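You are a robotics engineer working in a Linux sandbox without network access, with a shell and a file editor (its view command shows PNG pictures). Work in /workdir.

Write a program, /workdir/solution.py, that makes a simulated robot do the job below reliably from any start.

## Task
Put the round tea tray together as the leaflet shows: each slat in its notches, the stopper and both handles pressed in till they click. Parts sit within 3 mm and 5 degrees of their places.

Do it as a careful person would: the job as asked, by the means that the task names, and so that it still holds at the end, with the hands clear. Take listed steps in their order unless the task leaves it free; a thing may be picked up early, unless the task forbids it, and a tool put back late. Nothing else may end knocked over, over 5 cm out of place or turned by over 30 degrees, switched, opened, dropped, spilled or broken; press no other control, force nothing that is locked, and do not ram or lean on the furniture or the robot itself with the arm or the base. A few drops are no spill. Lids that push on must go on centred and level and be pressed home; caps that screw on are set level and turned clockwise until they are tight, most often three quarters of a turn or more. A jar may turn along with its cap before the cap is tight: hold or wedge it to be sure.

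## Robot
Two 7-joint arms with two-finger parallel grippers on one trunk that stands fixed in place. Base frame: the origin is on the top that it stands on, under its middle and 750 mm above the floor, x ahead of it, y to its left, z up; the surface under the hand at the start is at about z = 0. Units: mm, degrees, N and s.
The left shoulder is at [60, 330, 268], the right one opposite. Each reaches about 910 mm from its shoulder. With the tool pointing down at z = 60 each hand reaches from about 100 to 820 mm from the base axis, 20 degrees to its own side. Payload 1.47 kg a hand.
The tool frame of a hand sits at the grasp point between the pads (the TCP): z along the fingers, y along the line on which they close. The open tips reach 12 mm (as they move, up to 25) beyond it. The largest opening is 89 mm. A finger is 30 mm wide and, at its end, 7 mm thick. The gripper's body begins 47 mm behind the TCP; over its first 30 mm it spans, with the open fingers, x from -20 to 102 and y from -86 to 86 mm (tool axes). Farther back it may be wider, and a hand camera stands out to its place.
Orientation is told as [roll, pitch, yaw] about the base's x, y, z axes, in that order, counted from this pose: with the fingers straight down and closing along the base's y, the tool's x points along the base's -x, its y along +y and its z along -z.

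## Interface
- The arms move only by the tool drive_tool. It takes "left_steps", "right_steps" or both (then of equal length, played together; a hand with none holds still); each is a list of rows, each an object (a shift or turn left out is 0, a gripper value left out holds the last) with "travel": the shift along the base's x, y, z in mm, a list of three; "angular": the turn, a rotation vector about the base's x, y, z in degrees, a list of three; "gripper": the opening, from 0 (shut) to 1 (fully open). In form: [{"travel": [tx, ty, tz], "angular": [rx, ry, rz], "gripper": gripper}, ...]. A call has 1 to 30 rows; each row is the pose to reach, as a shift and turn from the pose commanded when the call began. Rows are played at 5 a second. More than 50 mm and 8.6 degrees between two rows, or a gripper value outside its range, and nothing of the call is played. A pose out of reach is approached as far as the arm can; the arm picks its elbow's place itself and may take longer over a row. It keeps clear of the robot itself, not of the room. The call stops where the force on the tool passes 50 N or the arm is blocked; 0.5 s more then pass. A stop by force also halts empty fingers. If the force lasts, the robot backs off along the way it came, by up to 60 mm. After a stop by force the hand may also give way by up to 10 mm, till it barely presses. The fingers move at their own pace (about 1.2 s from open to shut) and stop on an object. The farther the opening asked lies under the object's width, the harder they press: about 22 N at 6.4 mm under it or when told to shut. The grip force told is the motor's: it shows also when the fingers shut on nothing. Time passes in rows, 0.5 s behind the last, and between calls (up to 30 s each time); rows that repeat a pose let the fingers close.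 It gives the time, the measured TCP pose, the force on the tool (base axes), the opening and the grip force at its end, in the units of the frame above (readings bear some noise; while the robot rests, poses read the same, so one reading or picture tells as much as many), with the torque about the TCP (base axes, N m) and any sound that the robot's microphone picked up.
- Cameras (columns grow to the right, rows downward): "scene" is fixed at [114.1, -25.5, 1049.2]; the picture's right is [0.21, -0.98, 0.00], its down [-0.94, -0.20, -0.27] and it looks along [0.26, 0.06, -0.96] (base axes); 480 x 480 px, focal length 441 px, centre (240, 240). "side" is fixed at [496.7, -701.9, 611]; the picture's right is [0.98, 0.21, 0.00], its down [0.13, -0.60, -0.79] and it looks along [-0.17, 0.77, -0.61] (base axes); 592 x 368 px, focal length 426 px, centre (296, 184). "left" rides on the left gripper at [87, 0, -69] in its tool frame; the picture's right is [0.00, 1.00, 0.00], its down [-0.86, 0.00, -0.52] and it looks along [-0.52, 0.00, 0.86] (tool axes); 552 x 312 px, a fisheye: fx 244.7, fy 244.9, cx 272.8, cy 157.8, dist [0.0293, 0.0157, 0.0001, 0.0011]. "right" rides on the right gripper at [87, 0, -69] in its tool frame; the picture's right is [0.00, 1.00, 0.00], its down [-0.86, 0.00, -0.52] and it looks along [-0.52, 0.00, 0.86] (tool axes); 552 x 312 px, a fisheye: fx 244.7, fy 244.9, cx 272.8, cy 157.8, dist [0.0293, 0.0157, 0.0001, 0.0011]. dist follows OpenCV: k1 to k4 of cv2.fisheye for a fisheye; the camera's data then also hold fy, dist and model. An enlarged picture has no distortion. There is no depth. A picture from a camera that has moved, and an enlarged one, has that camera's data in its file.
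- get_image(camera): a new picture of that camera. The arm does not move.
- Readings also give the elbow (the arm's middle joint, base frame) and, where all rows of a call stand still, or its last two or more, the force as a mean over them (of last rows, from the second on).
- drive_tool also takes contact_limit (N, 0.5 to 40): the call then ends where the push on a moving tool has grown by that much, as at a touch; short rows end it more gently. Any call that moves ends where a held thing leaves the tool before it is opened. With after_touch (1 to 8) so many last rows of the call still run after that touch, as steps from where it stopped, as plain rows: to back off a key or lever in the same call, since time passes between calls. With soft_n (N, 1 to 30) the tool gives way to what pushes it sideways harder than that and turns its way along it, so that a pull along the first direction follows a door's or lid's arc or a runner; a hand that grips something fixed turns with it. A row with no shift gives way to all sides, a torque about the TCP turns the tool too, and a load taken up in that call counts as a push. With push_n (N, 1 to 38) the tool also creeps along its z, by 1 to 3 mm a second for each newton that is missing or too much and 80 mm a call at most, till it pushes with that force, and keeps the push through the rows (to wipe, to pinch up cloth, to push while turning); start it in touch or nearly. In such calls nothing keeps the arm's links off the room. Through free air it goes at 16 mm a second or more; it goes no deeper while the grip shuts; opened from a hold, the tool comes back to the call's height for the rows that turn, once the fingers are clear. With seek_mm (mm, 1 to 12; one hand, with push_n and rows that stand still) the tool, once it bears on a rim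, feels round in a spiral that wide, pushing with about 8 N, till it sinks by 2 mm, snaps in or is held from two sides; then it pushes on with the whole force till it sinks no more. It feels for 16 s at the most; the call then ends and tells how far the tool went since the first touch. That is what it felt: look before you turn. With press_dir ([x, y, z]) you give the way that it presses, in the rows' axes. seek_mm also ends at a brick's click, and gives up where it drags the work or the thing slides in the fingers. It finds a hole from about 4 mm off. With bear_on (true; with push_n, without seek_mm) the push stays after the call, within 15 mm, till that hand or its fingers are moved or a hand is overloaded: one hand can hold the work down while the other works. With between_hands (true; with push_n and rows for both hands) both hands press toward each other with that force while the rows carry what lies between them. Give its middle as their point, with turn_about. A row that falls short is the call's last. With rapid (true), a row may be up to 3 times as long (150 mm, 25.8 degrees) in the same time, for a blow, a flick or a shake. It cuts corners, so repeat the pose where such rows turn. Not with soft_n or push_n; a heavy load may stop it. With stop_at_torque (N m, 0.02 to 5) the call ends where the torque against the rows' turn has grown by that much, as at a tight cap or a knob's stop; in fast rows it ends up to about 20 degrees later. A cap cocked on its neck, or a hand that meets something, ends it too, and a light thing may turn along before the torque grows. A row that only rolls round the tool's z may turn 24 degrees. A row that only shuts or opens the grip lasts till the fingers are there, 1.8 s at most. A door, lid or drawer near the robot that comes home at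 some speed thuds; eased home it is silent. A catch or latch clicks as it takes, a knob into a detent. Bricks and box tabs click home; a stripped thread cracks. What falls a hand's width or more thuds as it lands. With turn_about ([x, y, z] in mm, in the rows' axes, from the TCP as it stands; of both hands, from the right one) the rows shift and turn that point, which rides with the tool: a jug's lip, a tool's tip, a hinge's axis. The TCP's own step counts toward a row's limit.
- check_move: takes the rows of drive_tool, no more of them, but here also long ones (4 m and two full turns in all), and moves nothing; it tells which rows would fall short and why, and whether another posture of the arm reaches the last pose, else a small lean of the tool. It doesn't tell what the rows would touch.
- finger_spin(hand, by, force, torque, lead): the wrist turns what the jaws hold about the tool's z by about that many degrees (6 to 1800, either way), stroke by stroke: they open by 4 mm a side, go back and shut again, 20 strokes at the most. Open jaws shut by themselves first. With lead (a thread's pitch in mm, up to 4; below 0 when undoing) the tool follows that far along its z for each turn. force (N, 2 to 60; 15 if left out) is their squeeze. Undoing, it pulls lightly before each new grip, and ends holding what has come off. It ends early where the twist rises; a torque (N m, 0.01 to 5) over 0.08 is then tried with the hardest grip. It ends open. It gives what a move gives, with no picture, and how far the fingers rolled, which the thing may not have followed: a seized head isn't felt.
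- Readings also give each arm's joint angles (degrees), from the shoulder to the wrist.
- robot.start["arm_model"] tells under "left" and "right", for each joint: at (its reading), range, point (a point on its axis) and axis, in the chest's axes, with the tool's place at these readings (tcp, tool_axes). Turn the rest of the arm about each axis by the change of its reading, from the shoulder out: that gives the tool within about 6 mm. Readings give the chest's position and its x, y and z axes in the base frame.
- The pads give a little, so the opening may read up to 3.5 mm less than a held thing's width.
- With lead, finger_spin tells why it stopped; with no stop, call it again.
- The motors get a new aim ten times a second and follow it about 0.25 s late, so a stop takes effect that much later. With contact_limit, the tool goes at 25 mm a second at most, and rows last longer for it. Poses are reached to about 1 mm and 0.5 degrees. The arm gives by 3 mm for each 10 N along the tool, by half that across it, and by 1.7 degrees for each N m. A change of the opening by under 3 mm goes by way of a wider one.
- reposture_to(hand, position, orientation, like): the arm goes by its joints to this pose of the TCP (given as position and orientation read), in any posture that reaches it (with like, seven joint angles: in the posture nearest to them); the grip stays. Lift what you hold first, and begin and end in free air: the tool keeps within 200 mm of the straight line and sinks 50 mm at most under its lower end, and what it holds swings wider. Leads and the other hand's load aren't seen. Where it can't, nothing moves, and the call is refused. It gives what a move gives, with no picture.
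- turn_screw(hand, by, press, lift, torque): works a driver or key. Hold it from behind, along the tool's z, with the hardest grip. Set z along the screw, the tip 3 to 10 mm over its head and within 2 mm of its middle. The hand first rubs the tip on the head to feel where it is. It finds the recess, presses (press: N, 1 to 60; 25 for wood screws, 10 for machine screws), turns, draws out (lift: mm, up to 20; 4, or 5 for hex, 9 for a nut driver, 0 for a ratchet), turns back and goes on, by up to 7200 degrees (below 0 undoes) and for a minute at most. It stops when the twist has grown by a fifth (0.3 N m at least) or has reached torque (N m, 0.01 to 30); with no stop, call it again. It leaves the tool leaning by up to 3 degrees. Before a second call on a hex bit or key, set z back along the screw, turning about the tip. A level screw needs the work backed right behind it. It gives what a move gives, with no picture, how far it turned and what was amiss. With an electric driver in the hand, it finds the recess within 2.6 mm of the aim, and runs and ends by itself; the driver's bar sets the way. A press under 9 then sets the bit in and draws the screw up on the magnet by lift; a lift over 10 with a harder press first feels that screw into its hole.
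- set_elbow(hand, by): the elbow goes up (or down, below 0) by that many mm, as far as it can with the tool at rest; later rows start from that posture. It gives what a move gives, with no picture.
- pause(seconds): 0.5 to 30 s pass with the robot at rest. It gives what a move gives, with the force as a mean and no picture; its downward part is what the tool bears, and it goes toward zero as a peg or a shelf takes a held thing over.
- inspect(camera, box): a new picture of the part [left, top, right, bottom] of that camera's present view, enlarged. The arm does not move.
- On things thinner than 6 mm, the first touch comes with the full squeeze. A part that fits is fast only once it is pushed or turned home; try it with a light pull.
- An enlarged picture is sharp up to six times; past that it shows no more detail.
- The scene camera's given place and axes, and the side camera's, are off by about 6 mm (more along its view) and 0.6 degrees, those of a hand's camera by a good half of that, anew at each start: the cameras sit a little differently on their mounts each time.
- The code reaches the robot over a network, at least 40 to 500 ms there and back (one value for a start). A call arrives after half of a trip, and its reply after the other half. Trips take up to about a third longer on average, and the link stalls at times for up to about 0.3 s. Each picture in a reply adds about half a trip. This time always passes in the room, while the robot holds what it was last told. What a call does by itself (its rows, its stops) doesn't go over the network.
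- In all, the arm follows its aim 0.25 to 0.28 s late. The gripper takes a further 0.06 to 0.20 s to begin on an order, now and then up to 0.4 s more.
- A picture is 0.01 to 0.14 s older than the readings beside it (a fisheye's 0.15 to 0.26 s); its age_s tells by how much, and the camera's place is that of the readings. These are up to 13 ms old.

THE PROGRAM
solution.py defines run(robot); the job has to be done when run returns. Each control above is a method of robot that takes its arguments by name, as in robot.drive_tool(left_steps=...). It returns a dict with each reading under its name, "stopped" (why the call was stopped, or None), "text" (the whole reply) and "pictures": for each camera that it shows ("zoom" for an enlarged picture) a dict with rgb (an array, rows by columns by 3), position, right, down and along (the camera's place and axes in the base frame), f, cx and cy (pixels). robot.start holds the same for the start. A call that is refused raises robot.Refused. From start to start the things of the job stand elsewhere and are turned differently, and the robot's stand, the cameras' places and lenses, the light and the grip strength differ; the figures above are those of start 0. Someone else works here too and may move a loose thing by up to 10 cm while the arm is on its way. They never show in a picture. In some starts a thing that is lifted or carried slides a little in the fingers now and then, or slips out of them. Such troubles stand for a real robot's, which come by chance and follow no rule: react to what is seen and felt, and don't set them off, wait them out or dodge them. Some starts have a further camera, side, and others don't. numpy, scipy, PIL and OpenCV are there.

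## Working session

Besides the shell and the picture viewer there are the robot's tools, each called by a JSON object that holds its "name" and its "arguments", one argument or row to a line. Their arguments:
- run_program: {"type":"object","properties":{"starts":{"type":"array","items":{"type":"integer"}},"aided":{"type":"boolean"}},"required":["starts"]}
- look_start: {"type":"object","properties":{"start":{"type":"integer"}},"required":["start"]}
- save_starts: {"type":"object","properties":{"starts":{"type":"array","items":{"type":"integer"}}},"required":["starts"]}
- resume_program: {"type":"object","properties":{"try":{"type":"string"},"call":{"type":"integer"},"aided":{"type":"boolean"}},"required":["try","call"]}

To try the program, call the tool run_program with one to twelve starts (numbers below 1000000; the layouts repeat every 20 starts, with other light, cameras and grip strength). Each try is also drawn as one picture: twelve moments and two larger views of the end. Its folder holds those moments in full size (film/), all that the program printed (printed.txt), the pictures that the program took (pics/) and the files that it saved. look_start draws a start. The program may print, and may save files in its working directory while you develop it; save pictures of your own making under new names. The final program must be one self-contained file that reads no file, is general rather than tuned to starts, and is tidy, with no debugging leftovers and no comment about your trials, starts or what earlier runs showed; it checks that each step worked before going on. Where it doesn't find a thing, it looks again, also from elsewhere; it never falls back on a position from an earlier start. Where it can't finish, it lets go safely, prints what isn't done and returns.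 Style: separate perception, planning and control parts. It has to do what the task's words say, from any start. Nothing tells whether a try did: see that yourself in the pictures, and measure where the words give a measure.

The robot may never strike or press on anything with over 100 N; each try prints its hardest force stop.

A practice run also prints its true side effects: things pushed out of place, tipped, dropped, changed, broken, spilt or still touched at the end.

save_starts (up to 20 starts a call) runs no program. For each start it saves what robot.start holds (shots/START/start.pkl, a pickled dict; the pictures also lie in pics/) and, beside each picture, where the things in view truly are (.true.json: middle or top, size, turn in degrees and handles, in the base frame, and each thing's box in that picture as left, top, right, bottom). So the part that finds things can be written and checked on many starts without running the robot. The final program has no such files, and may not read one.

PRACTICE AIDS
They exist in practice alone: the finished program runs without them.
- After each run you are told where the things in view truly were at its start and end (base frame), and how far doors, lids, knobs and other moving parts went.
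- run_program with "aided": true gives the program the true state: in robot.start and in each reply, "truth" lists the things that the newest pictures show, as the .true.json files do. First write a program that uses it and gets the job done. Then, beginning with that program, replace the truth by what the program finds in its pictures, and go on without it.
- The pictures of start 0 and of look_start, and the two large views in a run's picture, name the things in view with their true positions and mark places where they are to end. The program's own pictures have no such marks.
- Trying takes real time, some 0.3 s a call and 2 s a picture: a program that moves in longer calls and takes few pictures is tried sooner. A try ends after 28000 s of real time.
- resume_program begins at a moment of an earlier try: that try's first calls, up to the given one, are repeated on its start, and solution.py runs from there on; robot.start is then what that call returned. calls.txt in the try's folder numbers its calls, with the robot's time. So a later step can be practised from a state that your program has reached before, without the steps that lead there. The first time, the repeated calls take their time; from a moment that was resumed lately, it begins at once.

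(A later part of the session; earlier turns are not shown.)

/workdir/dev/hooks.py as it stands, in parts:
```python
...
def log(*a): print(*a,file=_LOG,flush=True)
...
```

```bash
            alike = [fit for fit in bench.loose if not fit.measured and {fit.shape, shape} == {BEARER, SLATS[1]}]
            known = [fit for fit in bench.loose if fit.shape is shape] or alike
            if not known:
                bench.loose = spot_parts([views[0] for views in self.survey(next(shifts))], missing, bench.may_hold_parts)
                continue
            rough, views = min(known, key=bench.rank), []
            for hand in self.nearest(rough.T[:3, 3]):
                views = self.views(hand, surroundings(rough, 22), 166 + 0.4 * rough.shape.size[0], 2, views)
            fit = measure_part(rough, views, bench.covers(rough))
            bench.loose = [other for other in bench.loose if other is not rough] + [fit] * (fit is not None)
            if fit is None:
                bench.loose = [other for other in bench.loose if other.shape is not shape]
            elif fit.shape is shape:
                return fit, views
        raise Setback("it was not found")


class Fitter(Team):
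    """Picks up the parts, passes them between the hands, and fits them."""

    def holder(self):
        return next((hand for hand in self.hands if hand.held), None)

    def pick(self, fit, views, place):
        """Picks up a measured part, and returns the hand that holds it."""
        planner = Planner(self.bench)
        for hand in self.nearest(fit.T[:3, 3]):
            for reach in itertools.islice(planner.pickings(hand.arm, self.partner(hand).arm, fit, place), 4):
                hand.open_to(reach.opening)
                if self.go(hand, reach.q):
                    self.grasp(hand, reach, fit, views, planner)
                    return hand
        self.bench.mishaps.append(fit.T)
        raise Setback("no grip reaches it")

    def grasp(self, hand, reach, fit, views, planner):
        """From above a part: makes sure that it is still there, grips it and lifts it."""
        view, covers = hand.look(surroundings(fit)), self.bench.covers(fit)
        check = fit_part(fit.shape, fit.T, [view], (7, 4, 2.5, 2, 2), rise=0.5, covers=covers)
        if check.support < 0.35 or np.linalg.norm(check.T[:2, 3] - fit.T[:2, 3]) > 3.5:
            raise Setback("it has moved")
        part = fit_part(fit.shape, fit.T, views + [view], (3, 2, 1.5, 1.5), rise=4, covers=covers).T
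        T = shifted(reach.T, part[:3, 3] - fit.T[:3, 3])
        self.bench.mishaps.append(reach.T)
        if hand.feel(backed(T, 14), 10, 5) or hand.feel(T, 1.5, 3):
            if (T[:3, 3] - hand.T[:3, 3]) @ T[:3, 2] > min(3.5, fit.shape.size.min() / 3):
                raise Setback("the fingers met something on the way down")
            hand.line(backed(hand.aim, 1.2 + tip_reach(reach.grip.width) - tip_reach(reach.opening)))
        hand.close_on(fit.shape, reach.grip, T)
        self.bench.loose.remove(fit)
        self.bench.vacated.append(part)
        for lifted in planner.lifting(hand.aim, fit):
            caught = hand.feel(lifted, 8, 8)
            hand.check_hold()
            if caught:
                raise Setback("it caught on something")
        self.bench.mishaps.pop()

    def examine(self, hand, views):
        """Measures how a part sits in a hand; if it seems to have slid, the other hand's camera looks too."""
        hand.check_hold()
        held, tool = hand.held, hand.T
        if held.shape.kind == "slat" and abs(np.median(hand.openings) + 0.1 - held.width) > 0.55:
            width = 13 + (np.median(hand.openings) > 13.4)
            held.T, held.width = held.T @ spin(90 * (width - held.width) * X), width
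        expected = tool @ held.T
        fit = measure_held(held.shape, expected, tool, held.width, views)
        if len(views) == 1:
            firm = check_held(held.shape, expected, tool, views[0])
            if firm.support > max(0.45, fit.support - 0.1) and gap(firm.T, expected)[0] < 1.8:
                held.T = inv(tool) @ blend(expected, firm.T, 0.6)
                return
            views = self.views(self.partner(hand), surroundings(hand.part, 14), 210, 3, views, apart=35, alone=False)
            fit = measure_held(held.shape, expected, tool, held.width, views)
        if fit.support < 0.4 or len(views) < 2:
            raise Misheld("it was not made out in the fingers")
        held.T = inv(tool) @ fit.T

    def pass_over(self, giver, place):
        """Passes a part to the other hand, and returns that."""
        taker, held = self.partner(giver), giver.held
        passings = Planner(self.bench).passings(giver.arm, taker.arm, place, held.T, held.width)
        for giving, taking in itertools.islice(passings, 4):
            taker.open_to(taking.opening)
            if self.go(giver, giving.q) and self.go(taker, taking.q, alone=False):
                break
        else:
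            raise Misheld("it cannot be fitted from this grip")
        around, grip = surroundings(giver.part), taking.grip
        self.examine(giver, [giver.look(around, [taker.boxes]), taker.look(around, [giver.boxes])])
        T = min((giver.part.T @ S @ grip.T for S in held.shape.symmetries), key=lambda T: gap(T, taking.T)[1])
        if gap(T, taking.T)[1] > 20 or not hands_clear(inv(giver.T) @ T, held.width, grip.width, 1.0):
            raise Setback("it sits otherwise in the fingers than planned")
        self.bench.mishaps.append(giving.T)
        if taker.line(backed(T, 50), 15) or taker.feel(backed(T, 14), 10, 4) or taker.feel(T, 2, 3):
            raise Setback("the taking hand met something")
        giver.check_hold()
        taker.close_on(held.shape, grip, T)
        giver.let_go(SPARE_OPENING)
        giver.line(backed(giver.aim, 50), 20)
        taker.check_hold()
        self.bench.mishaps.pop()
        return taker

    def line_up(self, hand, place):
        """Brings a part over its place and measures both there; returns the hand and its tool pose for fitting."""
        for _ in range(4):
            reach = Planner(self.bench).fitting(hand.arm, place, hand.held.T, hand.held.width)
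            if reach is None:
                hand = self.pass_over(hand, place)
                continue
            if not self.go(hand, reach.q):
                self.bench.mishaps.append(reach.T)
                continue
            view = hand.look()
            self.examine(hand, [view])
            tub = measure_tub(self.bench.tub, [view], self.bench.covers() + [hand.part.box()])
            if tub.support < 0.4 or gap(tub.T, self.bench.tub)[0] > 2.5:
                self.find_tub(hand)
                continue
            self.bench.tub = blend(self.bench.tub, tub.T, 0.6)
            aims = Planner(self.bench).aims(place, hand.held.T, hand.held.width)
            T = min(aims, key=lambda T: gap(T, reach.T)[1], default=None)
            if T is not None and gap(T, reach.T)[1] < 25:
                return hand, T
        raise Misheld("it could not be lined up with its place")

    def seat(self, hand, place, T):
        """Lowers a held part into its seat. Where it catches, it is tried again to the side to which the edge pushes."""
        def height():
            hand.check_hold()
            return hand.T[2, 3] - T[2, 3]

        hand.line(shifted(T, height() * Z), 15)
        if hand.feel(shifted(T, (place.depth + 4) * Z), 6, 4):
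            hand.check_hold()
            raise Setback("it met something above its place")
        aside = np.zeros(3)
        for guess in (X, -X, Y, -Y, 0 * X):
            hand.feel(shifted(T, aside - 4 * Z), 1.0, 6)
            if height() > SEATED:
                hand.line(shifted(hand.aim, -2.5 * Z), 1.0, rest=3)
            if height() <= SEATED:
                return
            push = hand.force * (1, 1, 0)
            aside = aside + 1.2 * unit(push) if np.linalg.norm(push) > 1.3 else 1.8 * self.bench.tub[:3, :3] @ guess
            hand.line(shifted(hand.aim, (place.depth + 5 - height()) * Z), 4)
            hand.line(shifted(T, aside + (place.depth + 2.5) * Z))
        raise Setback("it did not go in")

    def press(self, hand, clicks):
        """Presses straight down, and harder each time till the count of clicks has passed the given one."""
        for force in PRESS_FORCES:
            hand.feel(shifted(hand.aim, -(3 + 0.4 * force) * Z), 1.0, force)
            if self.link.clicks > clicks:
                return True
        return False

    def insert(self, hand, place, T):
        """Seats a part, presses it home if it is to click, and lets go; tells whether it is as fast as it should be."""
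        clicks = self.link.clicks
        self.seat(hand, place, T)
        fast = not place.clicks or self.press(hand, clicks)
        if hand.force[2] > 2.5:
            hand.line(shifted(hand.aim, (hand.T[2, 3] - hand.aim[2, 3]) * Z))
        hand.let_go(LEAST_SPARE if place.shape.kind == "slat" else SPARE_OPENING)
        hand.line(shifted(hand.aim, 35 * Z), 20)
        return fast

    def press_home(self, fit):
        """Presses on a part that stands in its seat with shut finger tips; tells whether it clicked."""
        for hand in self.nearest(fit.T[:3, 3]):
            hand.open_to(0)
            for reach in Planner(self.bench).pressings(hand.arm, fit):
                if self.go(hand, reach.q):
                    clicks = self.link.clicks
                    hand.feel(shifted(reach.T, -3 * Z), 2, 4)
                    clicked = self.press(hand, clicks)
                    hand.line(reach.hover, 15)
                    return clicked
        return False

    def judge(self, place, views):
        """A part's pose near its place, and whether it sits there."""
        goal = self.bench.tub @ place.T
        fit = measure_fitted(place.shape, goal, views, self.bench.covers(place))
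        distance, angle = place.shape.error(fit.T, goal)
        return fit, fit.support > 0.4 and distance < TOLERANCE[0] and (angle < TOLERANCE[1] or place.shape is STOPPER)

    def confirm(self, hand, place, fast):
        """Looks at a part that was let go in its place, and books it as fitted or as loose again."""
        own = Fit(self.bench.goal(place), place.shape)
        fit, sits = self.judge(place, self.find_tub(hand, 2, [hand.look()], [own.box()]))
        distance, angle = place.shape.error(fit.T, own.T)
        if not fast and fit.support > 0.4 and distance < 8 and angle < 15:
            fast = self.press_home(fit) or sits
        if place.clicks and fast:
            self.bench.fitted[place] = place.T
        elif sits and fast:
            self.bench.fitted[place] = inv(self.bench.tub) @ fit.T
        else:
            self.bench.loose.append(fit)
            raise Setback("it does not sit in its place")

    def put_down(self, hand):
        """Lays the held part on the table."""
        held = hand.held
        for reach in itertools.islice(Planner(self.bench).restings(hand.arm, held.shape, held.T, held.width), 6):
            if self.go(hand, reach.q):
                hand.feel(shifted(reach.T, 25 * Z), 5, 3) or hand.feel(shifted(reach.T, -8 * Z), 1.5, 3)
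                self.bench.loose.append(hand.part)
                hand.let_go(SPARE_OPENING)
                hand.line(shifted(hand.aim, 50 * Z), 20)
                return

    def withdraw(self):
        """Draws both hands back into free air."""
        for hand in sorted(self.hands, key=lambda hand: hand.held is not None):
            space = self.space(hand)
            if space.clearances(hand.q).min() < 0:
                if not hand.held:
                    hand.open_to(hand.opening + LEAST_SPARE)
                    hand.feel(backed(hand.aim, 60), 8, 8)
                hand.feel(shifted(hand.aim, max(5 - space.hand_room(hand.aim), 1) * Z), 8, 8)

    def recover(self, setback):
        """Gets ready for a new attempt; a part that is held badly, or will not go in, is laid down."""
        try:
            if isinstance(setback, Dropped):
                self.bench.loose = [fit for fit in self.bench.loose if fit.shape is not setback.part.shape]
            self.withdraw()
            hand = self.holder()
            if hand:
                hand.check_hold()
                hand.held.setbacks += 1
                if isinstance(setback, Misheld) or hand.held.setbacks > 2:
                    self.put_down(hand)
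        except Dropped as dropped:
            self.recover(dropped)
        except Setback:
            self.withdraw()

    def fill(self, place, missing):
        """Fits one part; tells whether that worked."""
        for _ in range(ATTEMPTS):
            try:
                hand = self.holder() or self.pick(*self.find_part(place.shape, missing), place)
                hand, T = self.line_up(hand, place)
                self.confirm(hand, place, self.insert(hand, place, T))
                return True
            except Setback as setback:
                print(f"{place.shape.name}: {setback}")
                self.recover(setback)
        return False

    def review(self):
        """Looks over the finished tray, and books the slats that no longer sit in their places as loose."""
        views = self.find_tub(self.hands[0], 3)
        for place in [place for place in self.bench.fitted if place.shape.kind == "slat"]:
            fit, sits = self.judge(place, views)
            if not sits:
                del self.bench.fitted[place]
                self.bench.loose.append(fit)

    def assemble(self, places):
        for _ in range(3):
            missing = [place for place in places if place not in self.bench.fitted]
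            if not missing:
                return
            for index, place in enumerate(missing):
                if not self.fill(place, [place.shape for place in missing[index:]]):
                    return
            self.review()

    def finish(self):
        """Lays down what is still held, and takes both hands away from the table."""
        self.recover(Misheld())
        for hand in self.hands:
            with suppress(Setback):
                self.step_aside(hand)


def run(robot):
    fitter, places = Fitter(robot), leaflet()
    try:
        fitter.prepare()
        fitter.assemble(places)
    except Setback as setback:
        print(f"Stopped: {setback}")
    finally:
        fitter.finish()
    missing = [place.shape.name for place in places if place not in fitter.bench.fitted]
    print(f"Not fitted: {', '.join(missing)}" if missing else "The tray is put together.")
EOF
python - <<'EOF'
def sub(f,a,b):
    s=open(f).read(); assert s.count(a)==1,(f,a); open(f,'w').write(s.replace(a,b))
sub('/workdir/src/00_head.py','import itertools\n','import itertools\nfrom contextlib import suppress\n')
sub('/workdir/src/40_planning.py','''    def solve(self, T, q,''','''    def room(self, q, obstacle):
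        """The least distance of the links that move from another arm."""
        moving = self.link_balls | (self.ball_links == 6)
        centres, radii, _ = obstacle
        return (np.linalg.norm(self.balls(q)[0, moving, None] - centres, axis=2) - self.radii[moving, None] - radii).min()

    def solve(self, T, q,''')
sub('/workdir/src/45_bench.py','''    def wariness(self, T):''','''    def rank(self, fit):
        """Lower for the loose part that is better taken first; one that lies on the tray must go first."""
        on_tray = np.linalg.norm(fit.T[:2, 3] - self.tub[:2, 3]) < TUB_RADIUS + 15
        return self.wariness(fit.T) - fit.support - 10 * on_tray

    def wariness(self, T):''')
sub('/workdir/dev/hooks.py',"for _n in('measure_tub','measure_part','measure_held',","for _n in('measure_tub','measure_part','measure_held','check_held','measure_fitted',")
sub('/workdir/dev/hooks.py',"if caller not in('<genexpr>','best_fit','measure_held','<listcomp>')","if caller not in('<genexpr>','best_fit','check_held','<listcomp>')")
sub('/workdir/dev/hooks.py',"'press','put_down','review','survey')","'press_home','put_down','review','survey','finish')")
sub('/workdir/dev/hooks.py',"'opening',a[0].opening)","'openings',np.array(a[0].openings))")
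sub('/workdir/dev/hooks.py',"""if not a.startswith(('left_','right_','chest')) and""","""if not a.startswith(('left','right','chest','stopped in')) and 'times; it' not in a and""")
sub('/workdir/dev/hooks.py',"""    if 'push_n' in k or r.get('stopped'): log""","""    if r.get('stopped') and 'as much as was asked' not in r['stopped']: log""")
sub('/workdir/dev/hooks.py',"""r.get('stopped') or '',extra""","""(r.get('stopped') or '').replace('the force on the tool changed by as much as was asked','TOUCH').split('; the commanded')[0].replace('stopped in ','').replace(f'({s} hand)',''),extra""")
EOF
sed -i 's/Fit(t,1,0,shape_of(n))/Fit(t,shape_of(n),1)/g' dev/*.py; rm dev/cal_*.pkl; ./b.sh dev/hooks.py && python -m pyflakes solution.py 2>&1 | head; cd dev && timeout 500 python t_plan.py 3 10 | tail -4
```

```text
2024 solution.py
python3.13: No module named pyflakes
3 left 0.8 [ 0.1  -0.07] 3 right 0.82 [0.18 0.16] 
3 fence 530 far0.0[9s] 0.6 0.0 0.0 0.6 0.0 0.6 0.6 0.0 0.0 0.0 0.0 15s
10 left 0.81 [0.04 0.4 ] 10 right 0.79 [-0.11 -0.04] 
10 fence 530 2.2 0.0 0.0 0.0 0.6 0.0 0.0 0.0 0.0 0.0 0.0 0.0 8s
```

{"name": "run_program", "arguments": {
  "starts": [110,103,105,112]
}}

```text
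start 110: the program ran to its end; ended at 702 s after 285 calls; force stops 0; side effects: none; picture: runs/011_start110/film.png
truly, at the start (base frame, mm): longest dark slat middle [296.0, 226.0, 20.0], turned 0.0 degrees; long pale slat middle [296.0, 168.0, 20.0], turned 0.0 degrees; long pale slat middle [296.0, 284.0, 20.0], turned 0.0 degrees; short dark slat middle [296.0, 197.0, 20.0], turned 0.0 degrees; short dark slat middle [327.0, 380.0, 17.0], turned 0.0 degrees; short pale slat middle [469.0, 317.0, 13.0], turned -143.0 degrees; short pale slat middle [546.0, 228.0, 7.0], turned 73.0 degrees; notched bearer middle [304.0, -165.0, 20.0], turned 4.0 degrees; notched bearer middle [306.0, -201.0, 20.0], turned 4.0 degrees; brass handle middle [320.0, -258.0, 30.0], turned 79.0 degrees; brass handle middle [518.0, -293.0, 22.0], turned 113.0 degrees; red drain stopper middle [197.0, -306.0, 11.0], turned -95.0 degrees; kettle lid middle [506.0, -172.0, 207.0], turned to 80.0 degrees (shut 0.0, open 80.0); kettle lid button middle [502.0, -195.0, 148.0], slid to -0.0 (shut 0.0, open 3.0); electric kettle middle [511.0, -140.0, 74.0], turned -99.0 degrees; stoneware cup middle [468.0, -13.0, 35.0], turned 111.0 degrees
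truly, at the end (base frame, mm): longest dark slat middle [303.0, -1.0, 35.0], turned -90.0 degrees; long pale slat middle [279.0, -1.0, 35.0], turned -90.0 degrees; long pale slat middle [326.0, -2.0, 35.0], turned -89.0 degrees; short dark slat middle [349.0, -1.0, 35.0], turned -90.0 degrees; short dark slat middle [327.0, 380.0, 17.0], turned 0.0 degrees; short pale slat middle [469.0, 318.0, 13.0], turned -143.0 degrees; short pale slat middle [546.0, 228.0, 7.0], turned 73.0 degrees; notched bearer middle [303.0, -27.0, 22.0], turned 0.0 degrees; notched bearer middle [303.0, 25.0, 22.0], turned 0.0 degrees; brass handle middle [320.0, -257.0, 30.0], turned 79.0 degrees; brass handle middle [518.0, -293.0, 22.0], turned 113.0 degrees; red drain stopper middle [302.0, 0.0, 15.0], turned 90.0 degrees; kettle lid middle [506.0, -172.0, 207.0], turned to 80.0 degrees (shut 0.0, open 80.0); kettle lid button middle [502.0, -195.0, 148.0], slid to -0.0 (shut 0.0, open 3.0); mobile phone middle [305.0, 399.0, 5.0], turned -106.0 degrees; bearer board middle [308.0, -226.0, 9.0], turned -86.0 degrees
truly, parts that move: kettle lid turns from 0 (shut) to 80 (open) degrees: 80 at the start, 80 to 80 on the way, 80 at the end; kettle lid button slides from 0 (shut) to 3 (open) mm: -0 at the start, -0 to -0 on the way, -0 at the end; earbud case lid turns from 0 (shut) to 100 (open) degrees: -0 at the start, -0 to -0 on the way, -0 at the end; kettle switch turns from 0 (shut) to 14 (open) degrees: 0 at the start, 0 to 0 on the way, 0 at the end
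stopper: the fingers did not close on it as they should
short dark slat: it does not sit in its place
short dark slat: no grip reaches it
short dark slat: no grip reaches it
short dark slat: no grip reaches it
short dark slat: no grip reaches it
Not fitted: short dark slat, short dark slat, short pale slat, short pale slat, handle, handle
calls 280 real 3817 cpu 2891

start 103: the program ran to its end; ended at 227 s after 139 calls; force stops 0; side effects: none; picture: runs/011_start103/film.png
truly, at the start (base frame, mm): longest dark slat middle [484.0, 262.0, 7.0], turned 87.0 degrees; long pale slat middle [267.0, 172.0, 20.0], turned 0.0 degrees; long pale slat middle [226.0, 319.0, 13.0], turned 13.0 degrees; short dark slat middle [267.0, 201.0, 20.0], turned 0.0 degrees; short dark slat middle [267.0, 259.0, 20.0], turned 0.0 degrees; short pale slat middle [417.0, 191.0, 18.0], turned -148.0 degrees; short pale slat middle [403.0, 296.0, 15.0], turned 179.0 degrees; notched bearer middle [258.0, -164.0, 20.0], turned 1.0 degrees; notched bearer middle [259.0, -200.0, 20.0], turned 1.0 degrees; brass handle middle [300.0, -241.0, 31.0], turned -89.0 degrees; brass handle middle [318.0, -272.0, 30.0], turned -87.0 degrees; red drain stopper middle [151.0, -248.0, 11.0], turned -159.0 degrees; kettle lid middle [456.0, -172.0, 207.0], turned to 80.0 degrees (shut 0.0, open 80.0); bottle cap middle [650.0, 473.0, 174.0], turned -52.0 degrees; kettle lid button middle [452.0, -195.0, 148.0], slid to -0.0 (shut 0.0, open 3.0); stoneware cup middle [418.0, -13.0, 35.0], turned 111.0 degrees
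truly, at the end (base frame, mm): longest dark slat middle [484.0, 262.0, 7.0], turned 87.0 degrees; long pale slat middle [267.0, 172.0, 20.0], turned 0.0 degrees; long pale slat middle [226.0, 319.0, 13.0], turned 13.0 degrees; short dark slat middle [267.0, 201.0, 20.0], turned 0.0 degrees; short dark slat middle [267.0, 259.0, 20.0], turned 0.0 degrees; short pale slat middle [417.0, 191.0, 18.0], turned -148.0 degrees; short pale slat middle [403.0, 296.0, 15.0], turned 179.0 degrees; notched bearer middle [258.0, -164.0, 20.0], turned 1.0 degrees; notched bearer middle [259.0, -200.0, 20.0], turned 1.0 degrees; brass handle middle [300.0, -241.0, 31.0], turned -89.0 degrees; brass handle middle [318.0, -272.0, 30.0], turned -87.0 degrees; red drain stopper middle [151.0, -248.0, 11.0], turned -159.0 degrees; kettle lid middle [456.0, -172.0, 207.0], turned to 80.0 degrees (shut 0.0, open 80.0); kettle lid button middle [452.0, -195.0, 148.0], slid to -0.0 (shut 0.0, open 3.0); mobile phone middle [263.0, 379.0, 5.0], turned -84.0 degrees; earbud case lid middle [382.0, 446.0, 20.0], turned to -0.0 degrees (shut 0.0, open 100.0)
truly, parts that move: kettle lid turns from 0 (shut) to 80 (open) degrees: 80 at the start, 80 to 80 on the way, 80 at the end; kettle lid button slides from 0 (shut) to 3 (open) mm: -0 at the start, -0 to -0 on the way, -0 at the end; earbud case lid turns from 0 (shut) to 100 (open) degrees: -0 at the start, -0 to -0 on the way, -0 at the end; kettle switch turns from 0 (shut) to 14 (open) degrees: 0 at the start, 0 to 0 on the way, 0 at the end
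stopper: no grip reaches it
stopper: no grip reaches it
stopper: no grip reaches it
stopper: no grip reaches it
stopper: no grip reaches it
Not fitted: stopper, bearer, bearer, longest dark slat, long pale slat, long pale slat, short dark slat, short dark slat, short pale slat, short pale slat, handle, handle
calls 119 real 415 cpu 100

start 105: the program ran to its end; ended at 817 s after 414 calls; force stops 0; side effects: none; picture: runs/011_start105/film.png
truly, at the start (base frame, mm): longest dark slat middle [267.0, 280.0, 20.0], turned 0.0 degrees; long pale slat middle [267.0, 222.0, 20.0], turned 0.0 degrees; long pale slat middle [267.0, 338.0, 20.0], turned 0.0 degrees; short dark slat middle [267.0, 251.0, 20.0], turned 0.0 degrees; short dark slat middle [221.0, 438.0, 17.0], turned -30.0 degrees; short pale slat middle [388.0, 253.0, 20.0], turned -117.0 degrees; short pale slat middle [480.0, 237.0, 12.0], turned 118.0 degrees; notched bearer middle [230.0, -116.0, 20.0], turned 9.0 degrees; notched bearer middle [170.0, -177.0, 20.0], turned -172.0 degrees; brass handle middle [225.0, -260.0, 10.0], turned -39.0 degrees; brass handle middle [181.0, -311.0, 22.0], turned 39.0 degrees; red drain stopper middle [323.0, -281.0, 11.0], turned -53.0 degrees; kettle lid middle [456.0, -122.0, 207.0], turned to 80.0 degrees (shut 0.0, open 80.0); kettle lid button middle [452.0, -145.0, 148.0], slid to -0.0 (shut 0.0, open 3.0); electric kettle middle [461.0, -90.0, 74.0], turned -99.0 degrees; stoneware cup middle [419.0, 37.0, 35.0], turned 111.0 degrees
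truly, at the end (base frame, mm): longest dark slat middle [252.0, 50.0, 35.0], turned 90.0 degrees; long pale slat middle [229.0, 50.0, 35.0], turned -90.0 degrees; long pale slat middle [275.0, 50.0, 35.0], turned -91.0 degrees; short dark slat middle [298.0, 50.0, 35.0], turned -90.0 degrees; short dark slat middle [206.0, 51.0, 35.0], turned -90.0 degrees; short pale slat middle [321.0, 51.0, 35.0], turned 90.0 degrees; short pale slat middle [480.0, 237.0, 12.0], turned 118.0 degrees; notched bearer middle [252.0, 77.0, 22.0], turned 0.0 degrees; notched bearer middle [252.0, 25.0, 22.0], turned 180.0 degrees; brass handle middle [225.0, -260.0, 10.0], turned -39.0 degrees; brass handle middle [181.0, -311.0, 22.0], turned 39.0 degrees; red drain stopper middle [252.0, 51.0, 15.0], turned 174.0 degrees; kettle lid middle [456.0, -122.0, 207.0], turned to 80.0 degrees (shut 0.0, open 80.0); kettle lid button middle [452.0, -145.0, 148.0], slid to -0.0 (shut 0.0, open 3.0); slat board middle [312.0, 280.0, 7.0], turned -90.0 degrees; cleaning cloth middle [345.0, -410.0, 5.0]
truly, parts that move: kettle lid turns from 0 (shut) to 80 (open) degrees: 80 at the start, 80 to 80 on the way, 80 at the end; kettle lid button slides from 0 (shut) to 3 (open) mm: -0 at the start, -0 to -0 on the way, -0 at the end; earbud case lid turns from 0 (shut) to 100 (open) degrees: -0 at the start, -0 to -0 on the way, -0 at the end; kettle switch turns from 0 (shut) to 14 (open) degrees: 0 at the start, 0 to 0 on the way, 0 at the end
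solution.py:1572: UserWarning: Gimbal lock detected. Setting third angle to zero since it is not possible to uniquely determine all angles.
  hand.travel(self.space(hand), q)
longest dark slat: it could not be lined up with its place
longest dark slat: it slipped out of the fingers
longest dark slat: it has moved
short pale slat: it does not sit in its place
short pale slat: no grip reaches it
short pale slat: no grip reaches it
short pale slat: no grip reaches it
short pale slat: no grip reaches it
Not fitted: short pale slat, short pale slat, handle, handle
calls 414 real 1651 cpu 427

start 112: the program ran to its end; ended at 225 s after 139 calls; force stops 0; side effects: none; picture: runs/011_start112/film.png
truly, at the start (base frame, mm): longest dark slat middle [267.0, 280.0, 20.0], turned 0.0 degrees; long pale slat middle [266.0, 214.0, 20.0], turned 167.0 degrees; long pale slat middle [267.0, 338.0, 20.0], turned 0.0 degrees; short dark slat middle [321.0, 399.0, 17.0], turned -148.0 degrees; short dark slat middle [267.0, 309.0, 20.0], turned 0.0 degrees; short pale slat middle [510.0, 231.0, 7.0], turned 164.0 degrees; short pale slat middle [444.0, 372.0, 7.0], turned 178.0 degrees; notched bearer middle [247.0, -109.0, 20.0], turned 1.0 degrees; notched bearer middle [210.0, -175.0, 18.0], turned 0.0 degrees; brass handle middle [352.0, -198.0, 10.0], turned 10.0 degrees; brass handle middle [154.0, -309.0, 22.0], turned 47.0 degrees; red drain stopper middle [157.0, -239.0, 19.0], turned 8.0 degrees; kettle lid middle [456.0, -122.0, 207.0], turned to 80.0 degrees (shut 0.0, open 80.0); bottle cap middle [650.0, 523.0, 174.0], turned -52.0 degrees; kettle lid button middle [452.0, -145.0, 148.0], slid to -0.0 (shut 0.0, open 3.0); earbud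 case lid middle [382.0, 496.0, 20.0], turned to -0.0 degrees (shut 0.0, open 100.0)
truly, at the end (base frame, mm): longest dark slat middle [267.0, 280.0, 20.0], turned 0.0 degrees; long pale slat middle [266.0, 214.0, 20.0], turned 167.0 degrees; long pale slat middle [267.0, 338.0, 20.0], turned 0.0 degrees; short dark slat middle [321.0, 399.0, 17.0], turned -148.0 degrees; short dark slat middle [267.0, 309.0, 20.0], turned 0.0 degrees; short pale slat middle [510.0, 231.0, 7.0], turned 164.0 degrees; short pale slat middle [444.0, 372.0, 7.0], turned 178.0 degrees; notched bearer middle [247.0, -109.0, 20.0], turned 1.0 degrees; notched bearer middle [210.0, -175.0, 18.0], turned 0.0 degrees; brass handle middle [352.0, -198.0, 10.0], turned 10.0 degrees; brass handle middle [154.0, -309.0, 22.0], turned 47.0 degrees; red drain stopper middle [157.0, -239.0, 19.0], turned 8.0 degrees; kettle lid middle [456.0, -122.0, 207.0], turned to 80.0 degrees (shut 0.0, open 80.0); kettle lid button middle [452.0, -145.0, 148.0], slid to -0.0 (shut 0.0, open 3.0); slat board middle [312.0, 280.0, 7.0], turned -90.0 degrees; cleaning cloth middle [345.0, -411.0, 5.0]
truly, parts that move: kettle lid turns from 0 (shut) to 80 (open) degrees: 80 at the start, 80 to 80 on the way, 80 at the end; kettle lid button slides from 0 (shut) to 3 (open) mm: -0 at the start, -0 to -0 on the way, -0 at the end; earbud case lid turns from 0 (shut) to 100 (open) degrees: -0 at the start, -0 to -0 on the way, -0 at the end; kettle switch turns from 0 (shut) to 14 (open) degrees: 0 at the start, 0 to 0 on the way, 0 at the end
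stopper: no grip reaches it
stopper: no grip reaches it
stopper: no grip reaches it
stopper: no grip reaches it
stopper: no grip reaches it
Not fitted: stopper, bearer, bearer, longest dark slat, long pale slat, long pale slat, short dark slat, short dark slat, short pale slat, short pale slat, handle, handle
calls 119 real 414 cpu 97
```

```bash
cd /workdir && cat > lg.sh <<'EOF'
#!/bin/bash
# usage: lg.sh run from-line to-line
sed -n "${2:-1},${3:-\$}p" /workdir/runs/$1/log.txt | grep -v "repos.*g [0-9.]* *$\|inspe" | sed -E 's/array\(\[\], dtype=float64\), //; s/array//g; s/\{.contact_limit.: ([0-9]+)\}/lim\1/; s/ +/ /g; s/(0\.[0-9]{2})[0-9]+/\1/; s/, \x27\x27\)/)/; s/ drive / /; s/ t=[0-9]+//; s/\[ /[/g; s/ \]/]/g; s/ ,/,/g; s/ \[real.*//; s/ g [0-9.]+//; s/measure_/m_/; s/ [0-9.]+s$//; s/\(\[/[/; s/\]\)\)/])/' | cut -c1-190
EOF
grep -n "== fill\|SETBACK" runs/011_start110/log.txt | cut -c1-120; grep -h "measure_fitted\|check_held\|measure_held" runs/011_start110/log.txt runs/011_start105/log.txt | cut -c1-130
```

```text
82:== fill stopper[ 0.  0. 15.]  [real 205 cpu 39]
106:   SETBACK grasp Setback the fingers did not close on it as they should
107:   SETBACK pick Setback the fingers did not close on it as they should
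164:== fill bearer[ 0.  26.3 22. ]  [real 390 cpu 59]
204:== fill bearer[  0.  -26.3  22. ]  [real 462 cpu 62]
252:== fill longest dark slat[ 0.  0. 35.]  [real 571 cpu 69]
294:== fill long pale slat[23.  0. 35.]  [real 634 cpu 73]
344:== fill long pale slat[-23.   0.  35.]  [real 720 cpu 79]
384:== fill short dark slat[46.  0. 35.]  [real 793 cpu 83]
425:   SETBACK confirm Setback it does not sit in its place
435:   SETBACK pick Setback no grip reaches it
444:   SETBACK pick Setback no grip reaches it
453:   SETBACK pick Setback no grip reaches it
462:   SETBACK pick Setback no grip reaches it
 measure_held [96] stopper [301.6  -0.1  71.1] yaw -179.8 pitch -9.4 roll 0.3 s 0.72 l 37 0.1s
 check_held [] stopper [302.5  -0.   75.2] yaw -179.8 pitch 0.3 roll 0.2 s 0.59 l 38 0.0s
 measure_held [96, 99, 103] stopper [303.2   0.   76. ] yaw -179.7 pitch -1.5 roll -2.5 s 0.56 l 36 0.5s
 measure_fitted [111, 114] stopper [301.7  -0.7  15. ] yaw 8.3 pitch 0.6 roll -1.9 s 0.85 l 78 0.1s
 measure_held [127] bearer [301.4  26.2  75.4] yaw -0.4 pitch 2.6 roll -0.8 s 0.71 l 333 0.2s
 check_held [] bearer [301.2  26.2  75.5] yaw -0.4 pitch 0.1 roll -0.2 s 0.71 l 316 0.0s
 measure_fitted [134, 136] bearer [301.7  25.2  22.4] yaw 0.1 pitch -1.0 roll -2.4 s 0.60 l 768 0.1s
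 measure_held [149] bearer [302.2 -28.4  79.7] yaw -0.1 pitch 3.3 roll -0.1 s 0.69 l 299 0.2s
 check_held [] bearer [301.9 -28.4  75.7] yaw -0.0 pitch 0.1 roll 0.1 s 0.50 l 315 0.0s
 measure_held [149, 152, 155] bearer [302.2 -28.6  76.6] yaw 0.2 pitch 0.2 roll 0.8 s 0.62 l 499 0.6s
 measure_fitted [162, 165] bearer [301.9 -27.   22.4] yaw 0.0 pitch -0.0 roll -1.4 s 0.64 l 751 0.2s
 measure_held [179] longest dark slat [301.8  -1.5  67.1] yaw -90.0 pitch 1.1 roll -1.2 s 0.86 l 248 0.2s
 check_held [] longest dark slat [301.9  -1.7  71.2] yaw -90.2 pitch 0.2 roll 0.2 s 0.76 l 235 0.0s
 measure_fitted [186, 188] longest dark slat [302.   -0.2  35.2] yaw 90.0 pitch -0.0 roll 0.9 s 0.81 l 562 0.1s
 measure_held [201] long pale slat [325.5  -2.7  72.5] yaw -89.9 pitch 5.6 roll -0.3 s 0.74 l 223 0.1s
 check_held [] long pale slat [325.5  -1.1  71.3] yaw -89.6 pitch 0.2 roll 0.2 s 0.62 l 224 0.0s
 measure_held [201, 204, 207] long pale slat [325.5  -0.5  71.6] yaw -89.2 pitch 0.4 roll -0.3 s 0.59 l 418 0.5s
 measure_fitted [214, 218] long pale slat [325.5  -0.7  35.1] yaw 90.5 pitch -0.9 roll -2.6 s 0.69 l 538 0.1s
 measure_held [231] long pale slat [279.8  -1.6  72.4] yaw -90.3 pitch 1.4 roll -0.9 s 0.65 l 246 0.2s
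 check_held [] long pale slat [279.7  -1.9  71.4] yaw -90.1 pitch -0.0 roll 0.3 s 0.62 l 235 0.0s
 measure_fitted [238, 240] long pale slat [279.   -0.7  35.3] yaw 90.0 pitch 0.5 roll 0.6 s 0.76 l 545 0.1s
 measure_held [253] short dark slat [348.7  -1.7  70.9] yaw -89.7 pitch 4.1 roll 0.2 s 0.92 l 227 0.2s
 check_held [] short dark slat [348.7  -1.2  71.5] yaw -89.7 pitch 0.2 roll 0.2 s 0.89 l 225 0.0s
 measure_fitted [260, 262] short dark slat [349.6  -0.1  36.2] yaw 90.1 pitch -1.3 roll -6.8 s 0.77 l 461 0.1s
 measure_held [79, 80] stopper [290.2  25.1 220.9] yaw 87.1 pitch -89.0 roll -2.8 s 0.81 l 55 0.4s
 measure_held [91] stopper [251.5  48.9  77.6] yaw 120.0 pitch 10.8 roll -0.0 s 0.80 l 36 0.1s
 check_held [] stopper [250.7  50.4  75.1] yaw 120.0 pitch 0.1 roll -0.0 s 0.83 l 40 0.0s
 measure_fitted [99, 101] stopper [251.7  50.7  15.8] yaw 2.0 pitch 0.2 roll -0.7 s 0.93 l 72 0.1s
 measure_held [115] bearer [250.9  77.5  75.6] yaw -0.5 pitch 1.8 roll -0.8 s 0.70 l 354 0.2s
 check_held [] bearer [251.3  77.4  75.9] yaw -0.5 pitch 0.1 roll 0.2 s 0.71 l 341 0.0s
 measure_fitted [122, 124] bearer [252.8  76.8  22.7] yaw -0.5 pitch -1.2 roll 1.8 s 0.62 l 733 0.2s
 measure_held [137] bearer [252.4  25.2  78.1] yaw -0.2 pitch -3.5 roll 0.9 s 0.76 l 333 0.2s
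 check_held [] bearer [252.3  25.2  75.7] yaw -0.3 pitch -0.0 roll -0.0 s 0.69 l 366 0.0s
 measure_fitted [144, 146] bearer [252.4  24.7  22.9] yaw -0.3 pitch 0.6 roll -2.8 s 0.60 l 789 0.2s
 measure_held [160] longest dark slat [252.3  53.1  63.2] yaw -89.8 pitch 1.4 roll 89.9 s 0.74 l 333 0.2s
 check_held [] longest dark slat [252.1  49.   70.3] yaw -89.2 pitch 0.2 roll 90.1 s 0.37 l 297 0.0s
 measure_held [160, 162, 164] longest dark slat [251.5  51.3  69.8] yaw -89.2 pitch 0.2 roll 87.1 s 0.45 l 463 0.5s
 measure_held [172, 173] longest dark slat [287.8  24.5 129.5] yaw 9.7 pitch 10.3 roll 39.2 s 0.53 l 343 0.3s
 measure_held [184] longest dark slat [252.9  52.2  70.7] yaw -90.4 pitch 5.2 roll 89.9 s 0.74 l 231 0.2s
 check_held [] longest dark slat [252.8  50.4  71. ] yaw -90.5 pitch -0.1 roll 90.1 s 0.76 l 245 0.0s
 measure_held [188, 189] longest dark slat [286.7  26.1 128.7] yaw -179.6 pitch 1.1 roll 49.7 s 0.76 l 372 0.4s
 measure_held [257, 258] longest dark slat [289.5  25.1 130.2] yaw -169.3 pitch 10.8 roll 44.1 s 0.78 l 341 0.4s
 measure_held [269] longest dark slat [253.   49.7  69.4] yaw 89.7 pitch -0.7 roll 0.9 s 0.77 l 224 0.1s
 check_held [] longest dark slat [253.2  49.5  70.9] yaw 89.7 pitch 0.0 roll 0.0 s 0.74 l 217 0.0s
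 measure_fitted [276, 278] longest dark slat [251.9  51.3  36.2] yaw 90.0 pitch 0.4 roll 2.7 s 0.82 l 522 0.1s
 measure_held [291] long pale slat [274.8  49.3  71.6] yaw -89.5 pitch 1.9 roll -1.0 s 0.75 l 302 0.1s
 check_held [] long pale slat [274.8  49.8  71.1] yaw -89.6 pitch 0.2 roll 0.1 s 0.70 l 286 0.0s
 measure_fitted [298, 300] long pale slat [275.6  52.   35.6] yaw 90.1 pitch -1.1 roll -1.3 s 0.65 l 548 0.1s
 measure_held [314] long pale slat [229.4  49.2  69.3] yaw -89.8 pitch 5.5 roll 0.1 s 0.74 l 229 0.1s
 check_held [] long pale slat [229.5  50.1  71.2] yaw -89.9 pitch -0.3 roll -0.1 s 0.68 l 224 0.0s
 measure_fitted [321, 323] long pale slat [229.   50.6  35.6] yaw 90.1 pitch 0.0 roll 1.4 s 0.78 l 543 0.1s
 measure_held [336] short dark slat [298.2  49.7  69.1] yaw -90.0 pitch 2.5 roll 0.3 s 0.93 l 274 0.2s
 check_held [] short dark slat [298.2  49.9  70.7] yaw -89.9 pitch 0.2 roll 0.1 s 0.90 l 262 0.0s
 measure_fitted [343, 345] short dark slat [297.7  50.6  35.5] yaw 89.9 pitch -0.1 roll -2.3 s 0.81 l 490 0.1s
 measure_held [359] short dark slat [204.7  50.8  68.4] yaw 90.3 pitch -1.7 roll 1.4 s 0.80 l 246 0.2s
 check_held [] short dark slat [204.8  50.8  70.2] yaw 90.2 pitch 0.1 roll 0.2 s 0.73 l 242 0.0s
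 measure_fitted [366, 368] short dark slat [205.8  51.6  34.6] yaw 90.1 pitch 0.5 roll -0.3 s 0.73 l 478 0.1s
 measure_held [382] short pale slat [321.   46.2  69.9] yaw -89.9 pitch 12.8 roll -0.3 s 0.53 l 218 0.1s
 check_held [] short pale slat [321.2  49.3  70.7] yaw -89.7 pitch 0.1 roll 0.2 s 0.42 l 198 0.0s
 measure_held [382, 384, 386] short pale slat [321.2  50.5  69. ] yaw -90.1 pitch -0.6 roll 0.2 s 0.63 l 333 0.6s
 measure_fitted [393, 397] short pale slat [320.6  51.5  36.3] yaw 90.0 pitch -1.0 roll 4.1 s 0.71 l 404 0.1s
```

```bash
cd /workdir && grep -n "== fill\|SETBACK" runs/011_start105/log.txt | cut -c1-100 | head -12; ./lg.sh 011_start105 82 150; echo ......; ./lg.sh 011_start105 233 345 | grep -v "fit in"
```

```text
82:== fill stopper[ 0.  0. 15.]  [real 197 cpu 37]
143:== fill bearer[ 0.  26.3 22. ]  [real 351 cpu 44]
184:== fill bearer[  0.  -26.3  22. ]  [real 410 cpu 48]
224:== fill longest dark slat[ 0.  0. 35.]  [real 483 cpu 52]
301:   SETBACK line_up Misheld it could not be lined up with its place
332:   SETBACK grasp Dropped it slipped out of the fingers
333:   SETBACK pick Dropped it slipped out of the fingers
375:   SETBACK grasp Setback it has moved
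376:   SETBACK pick Setback it has moved
435:== fill long pale slat[23.  0. 35.]  [real 877 cpu 82]
475:== fill long pale slat[-23.   0.  35.]  [real 944 cpu 86]
516:== fill short dark slat[46.  0. 35.]  [real 1006 cpu 90]
== fill stopper[0. 0. 15.]
== find_part
 m_part [65, 67] stopper [323.1 -280.6 10.6] yaw 1.5 pitch 2.2 roll 179.3 s 0.90 l 65
== pick stopper[323.1 -280.6 10.6] stopper[0. 0. 15.]
 #68 r (2, 0.31) -> [319.2, -274.6, 101.3] F [0.2, -0.3, -0.2] o 27.9 
== grasp right T [322.1 -280.3 36.3] yaw 1.5 pitch 2.2 roll 179.3 grip (19, 0.0, [0., 0., -25.8]) stopper[323.1 -280.6 10.6]
 fit in grasp [70] stopper [322.8 -280.3 10.6] yaw -2.5 pitch 3.6 roll -179.0 s 0.90 l 71 from [323.1 -280.6 10.6] yaw 1.5 pitch 2.2 roll 179.3
 fit in grasp [65, 67, 70] stopper [323. -280.5 10.6] yaw 3.7 pitch 2.6 roll 179.6 s 0.90 l 66 from [323.1 -280.6 10.6] yaw 1.5 pitch 2.2 roll 179.3
 #71 r (5, [1.4, -0.4, -39.]) lim5 -> [320.2, -278.4, 50.9] F [-0.2, 0.6, -0.2] o 27.9 
 #72 r (11, [0.5, -0.2, -14.]) lim3 -> [322.8, -280.5, 36.9] F [-0.8, 0.1, -0.5] o 27.9 
 #73 r (2, 0.0) -> [322.9, -280.5, 37.0] F [0.1, -0.5, -0.4] o 18.8 
 #74 r (10, [0., 0., 64.7]) lim8 -> [322.7, -279.7, 101.6] F [0.4, 0.3, -0.2] o 18.8 
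== line_up right stopper[0. 0. 15.]
== pass_over right stopper[0. 0. 15.]
 #75 l (2, 0.25) -> [310.2, 330.0, 337.6] F [0.1, -0.7, 0.0] o 23.0 
== examine right
 m_held [79, 80] stopper [290.2 25.1 220.9] yaw 87.1 pitch -89.0 roll -2.8 s 0.81 l 55
 held [-1.3 -0.2 26.7] yaw -0.1 pitch 1.0 roll 0.4 19 openings [18.8 18.8 18.8 18.8]
 #81 l (4, [0.4, -34.9, 2.3]) -> [289.0, 103.5, 221.8] F [0.8, 0.1, 0.4] o 23.0 
 #82 l (5, [-0.1, -36., -0.6]) lim4 -> [289.9, 67.4, 221.6] F [0.6, 1.4, 0.1] o 23.0 
 #83 l (9, [-0., -14., -0.2]) lim3 -> [289.7, 53.3, 221.4] F [1.1, -0.2, 0.1] o 23.0 
 #84 l (2, 0.0) -> [289.9, 53.3, 220.6] F [0.3, 0.5, 0.3] o 14.1 
 #85 r (2, 0.31) -> [289.8, -1.4, 219.2] F [-0.1, -0.1, 0.2] o 27.8 
 #86 r (6, [-0., -25., 0.]) lim6 -> [288.9, -26.2, 218.0] F [-0.5, 0.0, 0.3] o 27.8 
 #87 r (4, [-0., -50., 0.]) -> [288.9, -74.5, 218.3] F [-0.1, -0.4, 0.4] o 27.8 
== examine left
 m_held [91] stopper [251.5 48.9 77.6] yaw 120.0 pitch 10.8 roll -0.0 s 0.80 l 36
 check_held [] stopper [250.7 50.4 75.1] yaw 120.0 pitch 0.1 roll -0.0 s 0.83 l 40
 held [0.1 0.1 28.1] yaw -180.0 pitch 0.0 roll 180.0 14 openings [14.1 14.1 14.1]
 m_tub [91] [251.5 50.2 0.3] yaw 0.1 pitch -0.0 roll 0.0 s 0.82 l 627
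== insert left stopper[0. 0. 15.] [251.7 50.3 43.4] yaw -59.9 pitch -0.0 roll 180.0
 #92 l (2, [0.2, -0.4, 0.1]) -> [251.1, 50.5, 103.2] F [-0.2, -1.2, -0.4] o 14.1 
 #93 l (10, [0., 0., -49.8]) lim4 -> [251.4, 50.0, 54.0] F [0.2, 0.9, -0.1] o 14.1 
 #94 l (16, [0., 0., -14.]) lim6 -> [251.9, 50.3, 43.8] F [-0.4, -1.7, -0.1] o 14.1 row 14 : TOUCH {'heard': 'snap'}
 #95 l (12, [0., 0., -10.2]) lim18 -> [251.9, 50.3, 43.8] F [0.0, 0.6, 0.7] o 14.1 row 6 : TOUCH 
 #96 l (2, 0.25) -> [252.1, 49.4, 44.0] F [0.5, 0.5, 0.0] o 23.5 
 #97 l (6, [0., -0., 25.]) lim6 -> [251.8, 50.7, 69.0] F [0.2, 0.9, -0.1] o 23.5 
 #98 l (3, [0., 0., 35.]) -> [251.3, 49.5, 102.3] F [0.1, 0.5, -0.2] o 23.5 
== confirm left stopper[0. 0. 15.]
== find_tub left
 m_tub [99, 101] [251.7 50.7 0.3] yaw -0.1 pitch -0.0 roll 0.0 s 0.90 l 591
 m_fitted [99, 101] stopper [251.7 50.7 15.8] yaw 2.0 pitch 0.2 roll -0.7 s 0.93 l 72
== fill bearer[0. 26.3 22.]
== find_part
 m_part [104, 106] bearer [230.1 -115.6 19.8] yaw 9.3 pitch 0.1 roll -0.6 s 0.75 l 678
......
 #152 l (2, 0.24) -> [270.7, 260.9, 157.2] F [-0.1, -0.6, 0.4] o 21.5 
== grasp left T [266.4 279. 47.9] yaw 0.7 pitch -14.6 roll -177.2 grip (13, 0.56, [0.4, 0., 27.9]) longest dark slat[266.2 280.3 20.1]
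 #155 l (5, [-7.7, 1.3, -31.]) lim5 -> [271.5, 278.4, 62.4] F [-0.8, 0.1, -1.0] o 21.5 
 #156 l (11, [-3.5, 0.6, -13.5]) lim3 -> [266.3, 278.4, 47.9] F [-0.1, 0.2, 0.2] o 21.5 
 #157 l (2, 0.0) -> [266.4, 278.4, 47.9] F [0.4, 0.4, 0.2] o 13.5 
 #158 l (8, [0., 0., 51.7]) lim8 -> [266.9, 278.0, 100.6] F [-0.6, 0.1, -0.8] o 13.5 
== line_up left longest dark slat[0. 0. 35.]
== examine left
 m_held [160] longest dark slat [252.3 53.1 63.2] yaw -89.8 pitch 1.4 roll 89.9 s 0.74 l 333
 check_held [] longest dark slat [252.1 49. 70.3] yaw -89.2 pitch 0.2 roll 90.1 s 0.37 l 297
 m_held [160, 162, 164] longest dark slat [251.5 51.3 69.8] yaw -89.2 pitch 0.2 roll 87.1 s 0.45 l 463
 held [6.5 0.7 27.8] yaw -1.3 pitch -15.0 roll -93.1 14 openings [13.5 13.5 13.5]
 m_tub [160] [251.9 50.9 0.2] yaw -0.2 pitch -0.0 roll 0.0 s 0.94 l 207
== pass_over left longest dark slat[0. 0. 35.]
 #165 r (2, 0.24) -> [358.6, 18.5, 196.0] F [0.0, -0.5, -0.4] o 22.6 
== examine left
 m_held [172, 173] longest dark slat [287.8 24.5 129.5] yaw 9.7 pitch 10.3 roll 39.2 s 0.53 l 343
 held [4.5 1.2 28.6] yaw -0.4 pitch -14.5 roll -96.6 14 openings [13.5 13.5 13.5 13.5 13.]
 #174 r (4, [-4.8, 25.3, -22.8]) -> [335.2, -15.6, 194.9] F [0.5, -0.5, -0.2] o 22.6 
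 #175 r (5, [1., 23.3, -27.4]) lim4 -> [334.8, 9.2, 167.0] F [0.6, -0.1, 0.3] o 22.6 
 #176 r (8, [0.4, 9.1, -10.7]) lim3 -> [335.1, 17.2, 157.4] F [0.4, -0.1, 0.3] o 22.6 
 #177 r (2, 0.0) -> [335.2, 16.9, 157.3] F [0.6, -0.6, 0.0] o 14.1 
 #178 l (2, 0.24) -> [283.4, 45.2, 149.5] F [0.6, 0.2, 0.6] o 22.1 
 #179 l (6, [0.1, 17.2, 18.1]) lim6 -> [284.5, 62.9, 168.2] F [0.7, -0.3, -0.2] o 22.1 
 #180 l (4, [0.2, 34.4, 36.3]) -> [283.5, 98.1, 204.1] F [0.4, 0.0, -0.3] o 22.1 
== examine right
 m_held [184] longest dark slat [252.9 52.2 70.7] yaw -90.4 pitch 5.2 roll 89.9 s 0.74 l 231
 check_held [] longest dark slat [252.8 50.4 71.] yaw -90.5 pitch -0.1 roll 90.1 s 0.76 l 245
 held [49.6 0.1 24.7] yaw -179.9 pitch -0.0 roll -90.0 14 openings [14.1 13.8 14.3]
 m_tub [184] [252.3 50.9 0.2] yaw -0.2 pitch -0.0 roll 0.0 s 0.89 l 240
== pass_over right longest dark slat[0. 0. 35.]
 #185 l (2, 0.24) -> [310.0, 329.9, 337.8] F [0.9, 0.0, 0.3] o 22.1 
== examine right
 m_held [188, 189] longest dark slat [286.7 26.1 128.7] yaw -179.6 pitch 1.1 roll 49.7 s 0.76 l 372
 held [46.1 0.3 25.8] yaw -179.8 pitch -0.5 roll -85.5 14 openings [14.1 13.8 14.3 13.7]
 #190 l (4, [-3.4, -19.9, -30.6]) -> [287.6, 82.6, 177.2] F [-0.1, -1.1, 0.4] o 22.1 
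 #191 l (5, [-0.2, -27.5, -23.3]) lim4 -> [286.4, 54.5, 153.0] F [-0.5, -0.7, -0.7] o 22.1 
 #192 l (8, [-0.1, -10.7, -9.1]) lim3 -> [286.6, 44.6, 143.9] F [-0.1, -0.4, -0.7] o 22.1 
 #193 l (2, 0.0) -> [286.5, 44.7, 143.8] F [0.1, -1.0, 0.4] o 13.2 
 #194 r (2, 0.25) -> [240.7, 8.0, 147.4] F [-0.4, -0.8, 0.6] o 23.2 
 #195 r (6, [0.1, -17.7, 17.7]) lim6 -> [240.4, -9.1, 165.1] F [0.1, 0.4, 0.0] o 23.2 
 #196 r (4, [0.2, -35.4, 35.4]) -> [239.8, -45.3, 201.5] F [0.0, -0.7, 0.4] o 23.2 
 SETBACK line_up Misheld it could not be lined up with its place
== recover
== put_down left
 #200 l (9, [0., -0., -39.]) lim3 -> [169.8, -176.1, 56.7] F [-0.2, 0.1, -0.5] o 12.9 
 #201 l (24, [0., 0., -33.]) lim3 -> [170.9, -175.9, 46.7] F [0.5, 0.5, 0.0] o 12.9 row 9 : TOUCH 
 #202 l (2, 0.24) -> [170.9, -175.9, 46.6] F [-0.4, 0.9, -0.3] o 21.9 
 #203 l (6, [0., 0., 25.]) lim6 -> [170.5, -177.0, 71.4] F [-0.3, -0.1, 0.3] o 21.9 
 #204 l (4, [0., 0., 50.]) -> [172.2, -176.1, 123.4] F [0.2, 0.4, -0.4] o 21.9 
== find_part
 m_part [208, 210] longest dark slat [173.5 -187.5 14.8] yaw 9.6 pitch 0.1 roll 89.6 s 0.70 l 494
== pick longest dark slat[173.5 -187.5 14.8] longest dark slat[0. 0. 35.]
 #211 r (2, 0.25) -> [190.3, -177.6, 161.5] F [0.0, -0.5, -0.7] o 23.2 
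== grasp right T [208.3 -181.3 41.8] yaw 9.5 pitch -14.9 roll 179.5 grip (14, 1.1875, [35.4, 26.9, 0.]) longest dark slat[173.5 -187.5 14.8]
 #214 r (5, [-9.6, -2., -36.8]) lim5 -> [210.0, -180.4, 55.4] F [-0.4, 0.2, 0.7] o 23.2 
 #215 r (11, [-3.5, -0.7, -13.5]) lim3 -> [208.2, -181.9, 41.8] F [0.6, 0.0, -0.9] o 23.2 
 #216 r (2, 0.0) -> [208.2, -181.9, 41.8] F [0.2, 0.7, 0.2] o 13.7 
 #217 r (8, [0., 0., 55.9]) lim8 -> [208.4, -181.1, 70.1] F [0.2, -0.5, 0.2] o 0.1 row 5 : the held thing left the tool 
 TEXT right joints allow a turn about the tool's z of: [190.0, -250.0] | stopped in row 5 (right hand): the held thing left the tool; the commanded pose is now the measured one
 SETBACK grasp Dropped it slipped out of the fingers
 SETBACK pick Dropped it slipped out of the fingers
== recover
 #218 r (2, 0.04) -> [208.3, -181.1, 70.1] F [0.1, 0.4, 0.2] o 4.0 
 #219 r (9, [15.1, 3., 58.]) lim8 -> [223.1, -177.9, 128.3] F [0.7, -0.5, -0.7] o 4.0 
 #220 r (2, [0., 0., 1.]) lim8 -> [223.3, -178.1, 129.0] F [-0.3, -0.4, -0.6] o 4.0 
== find_part
== survey
```

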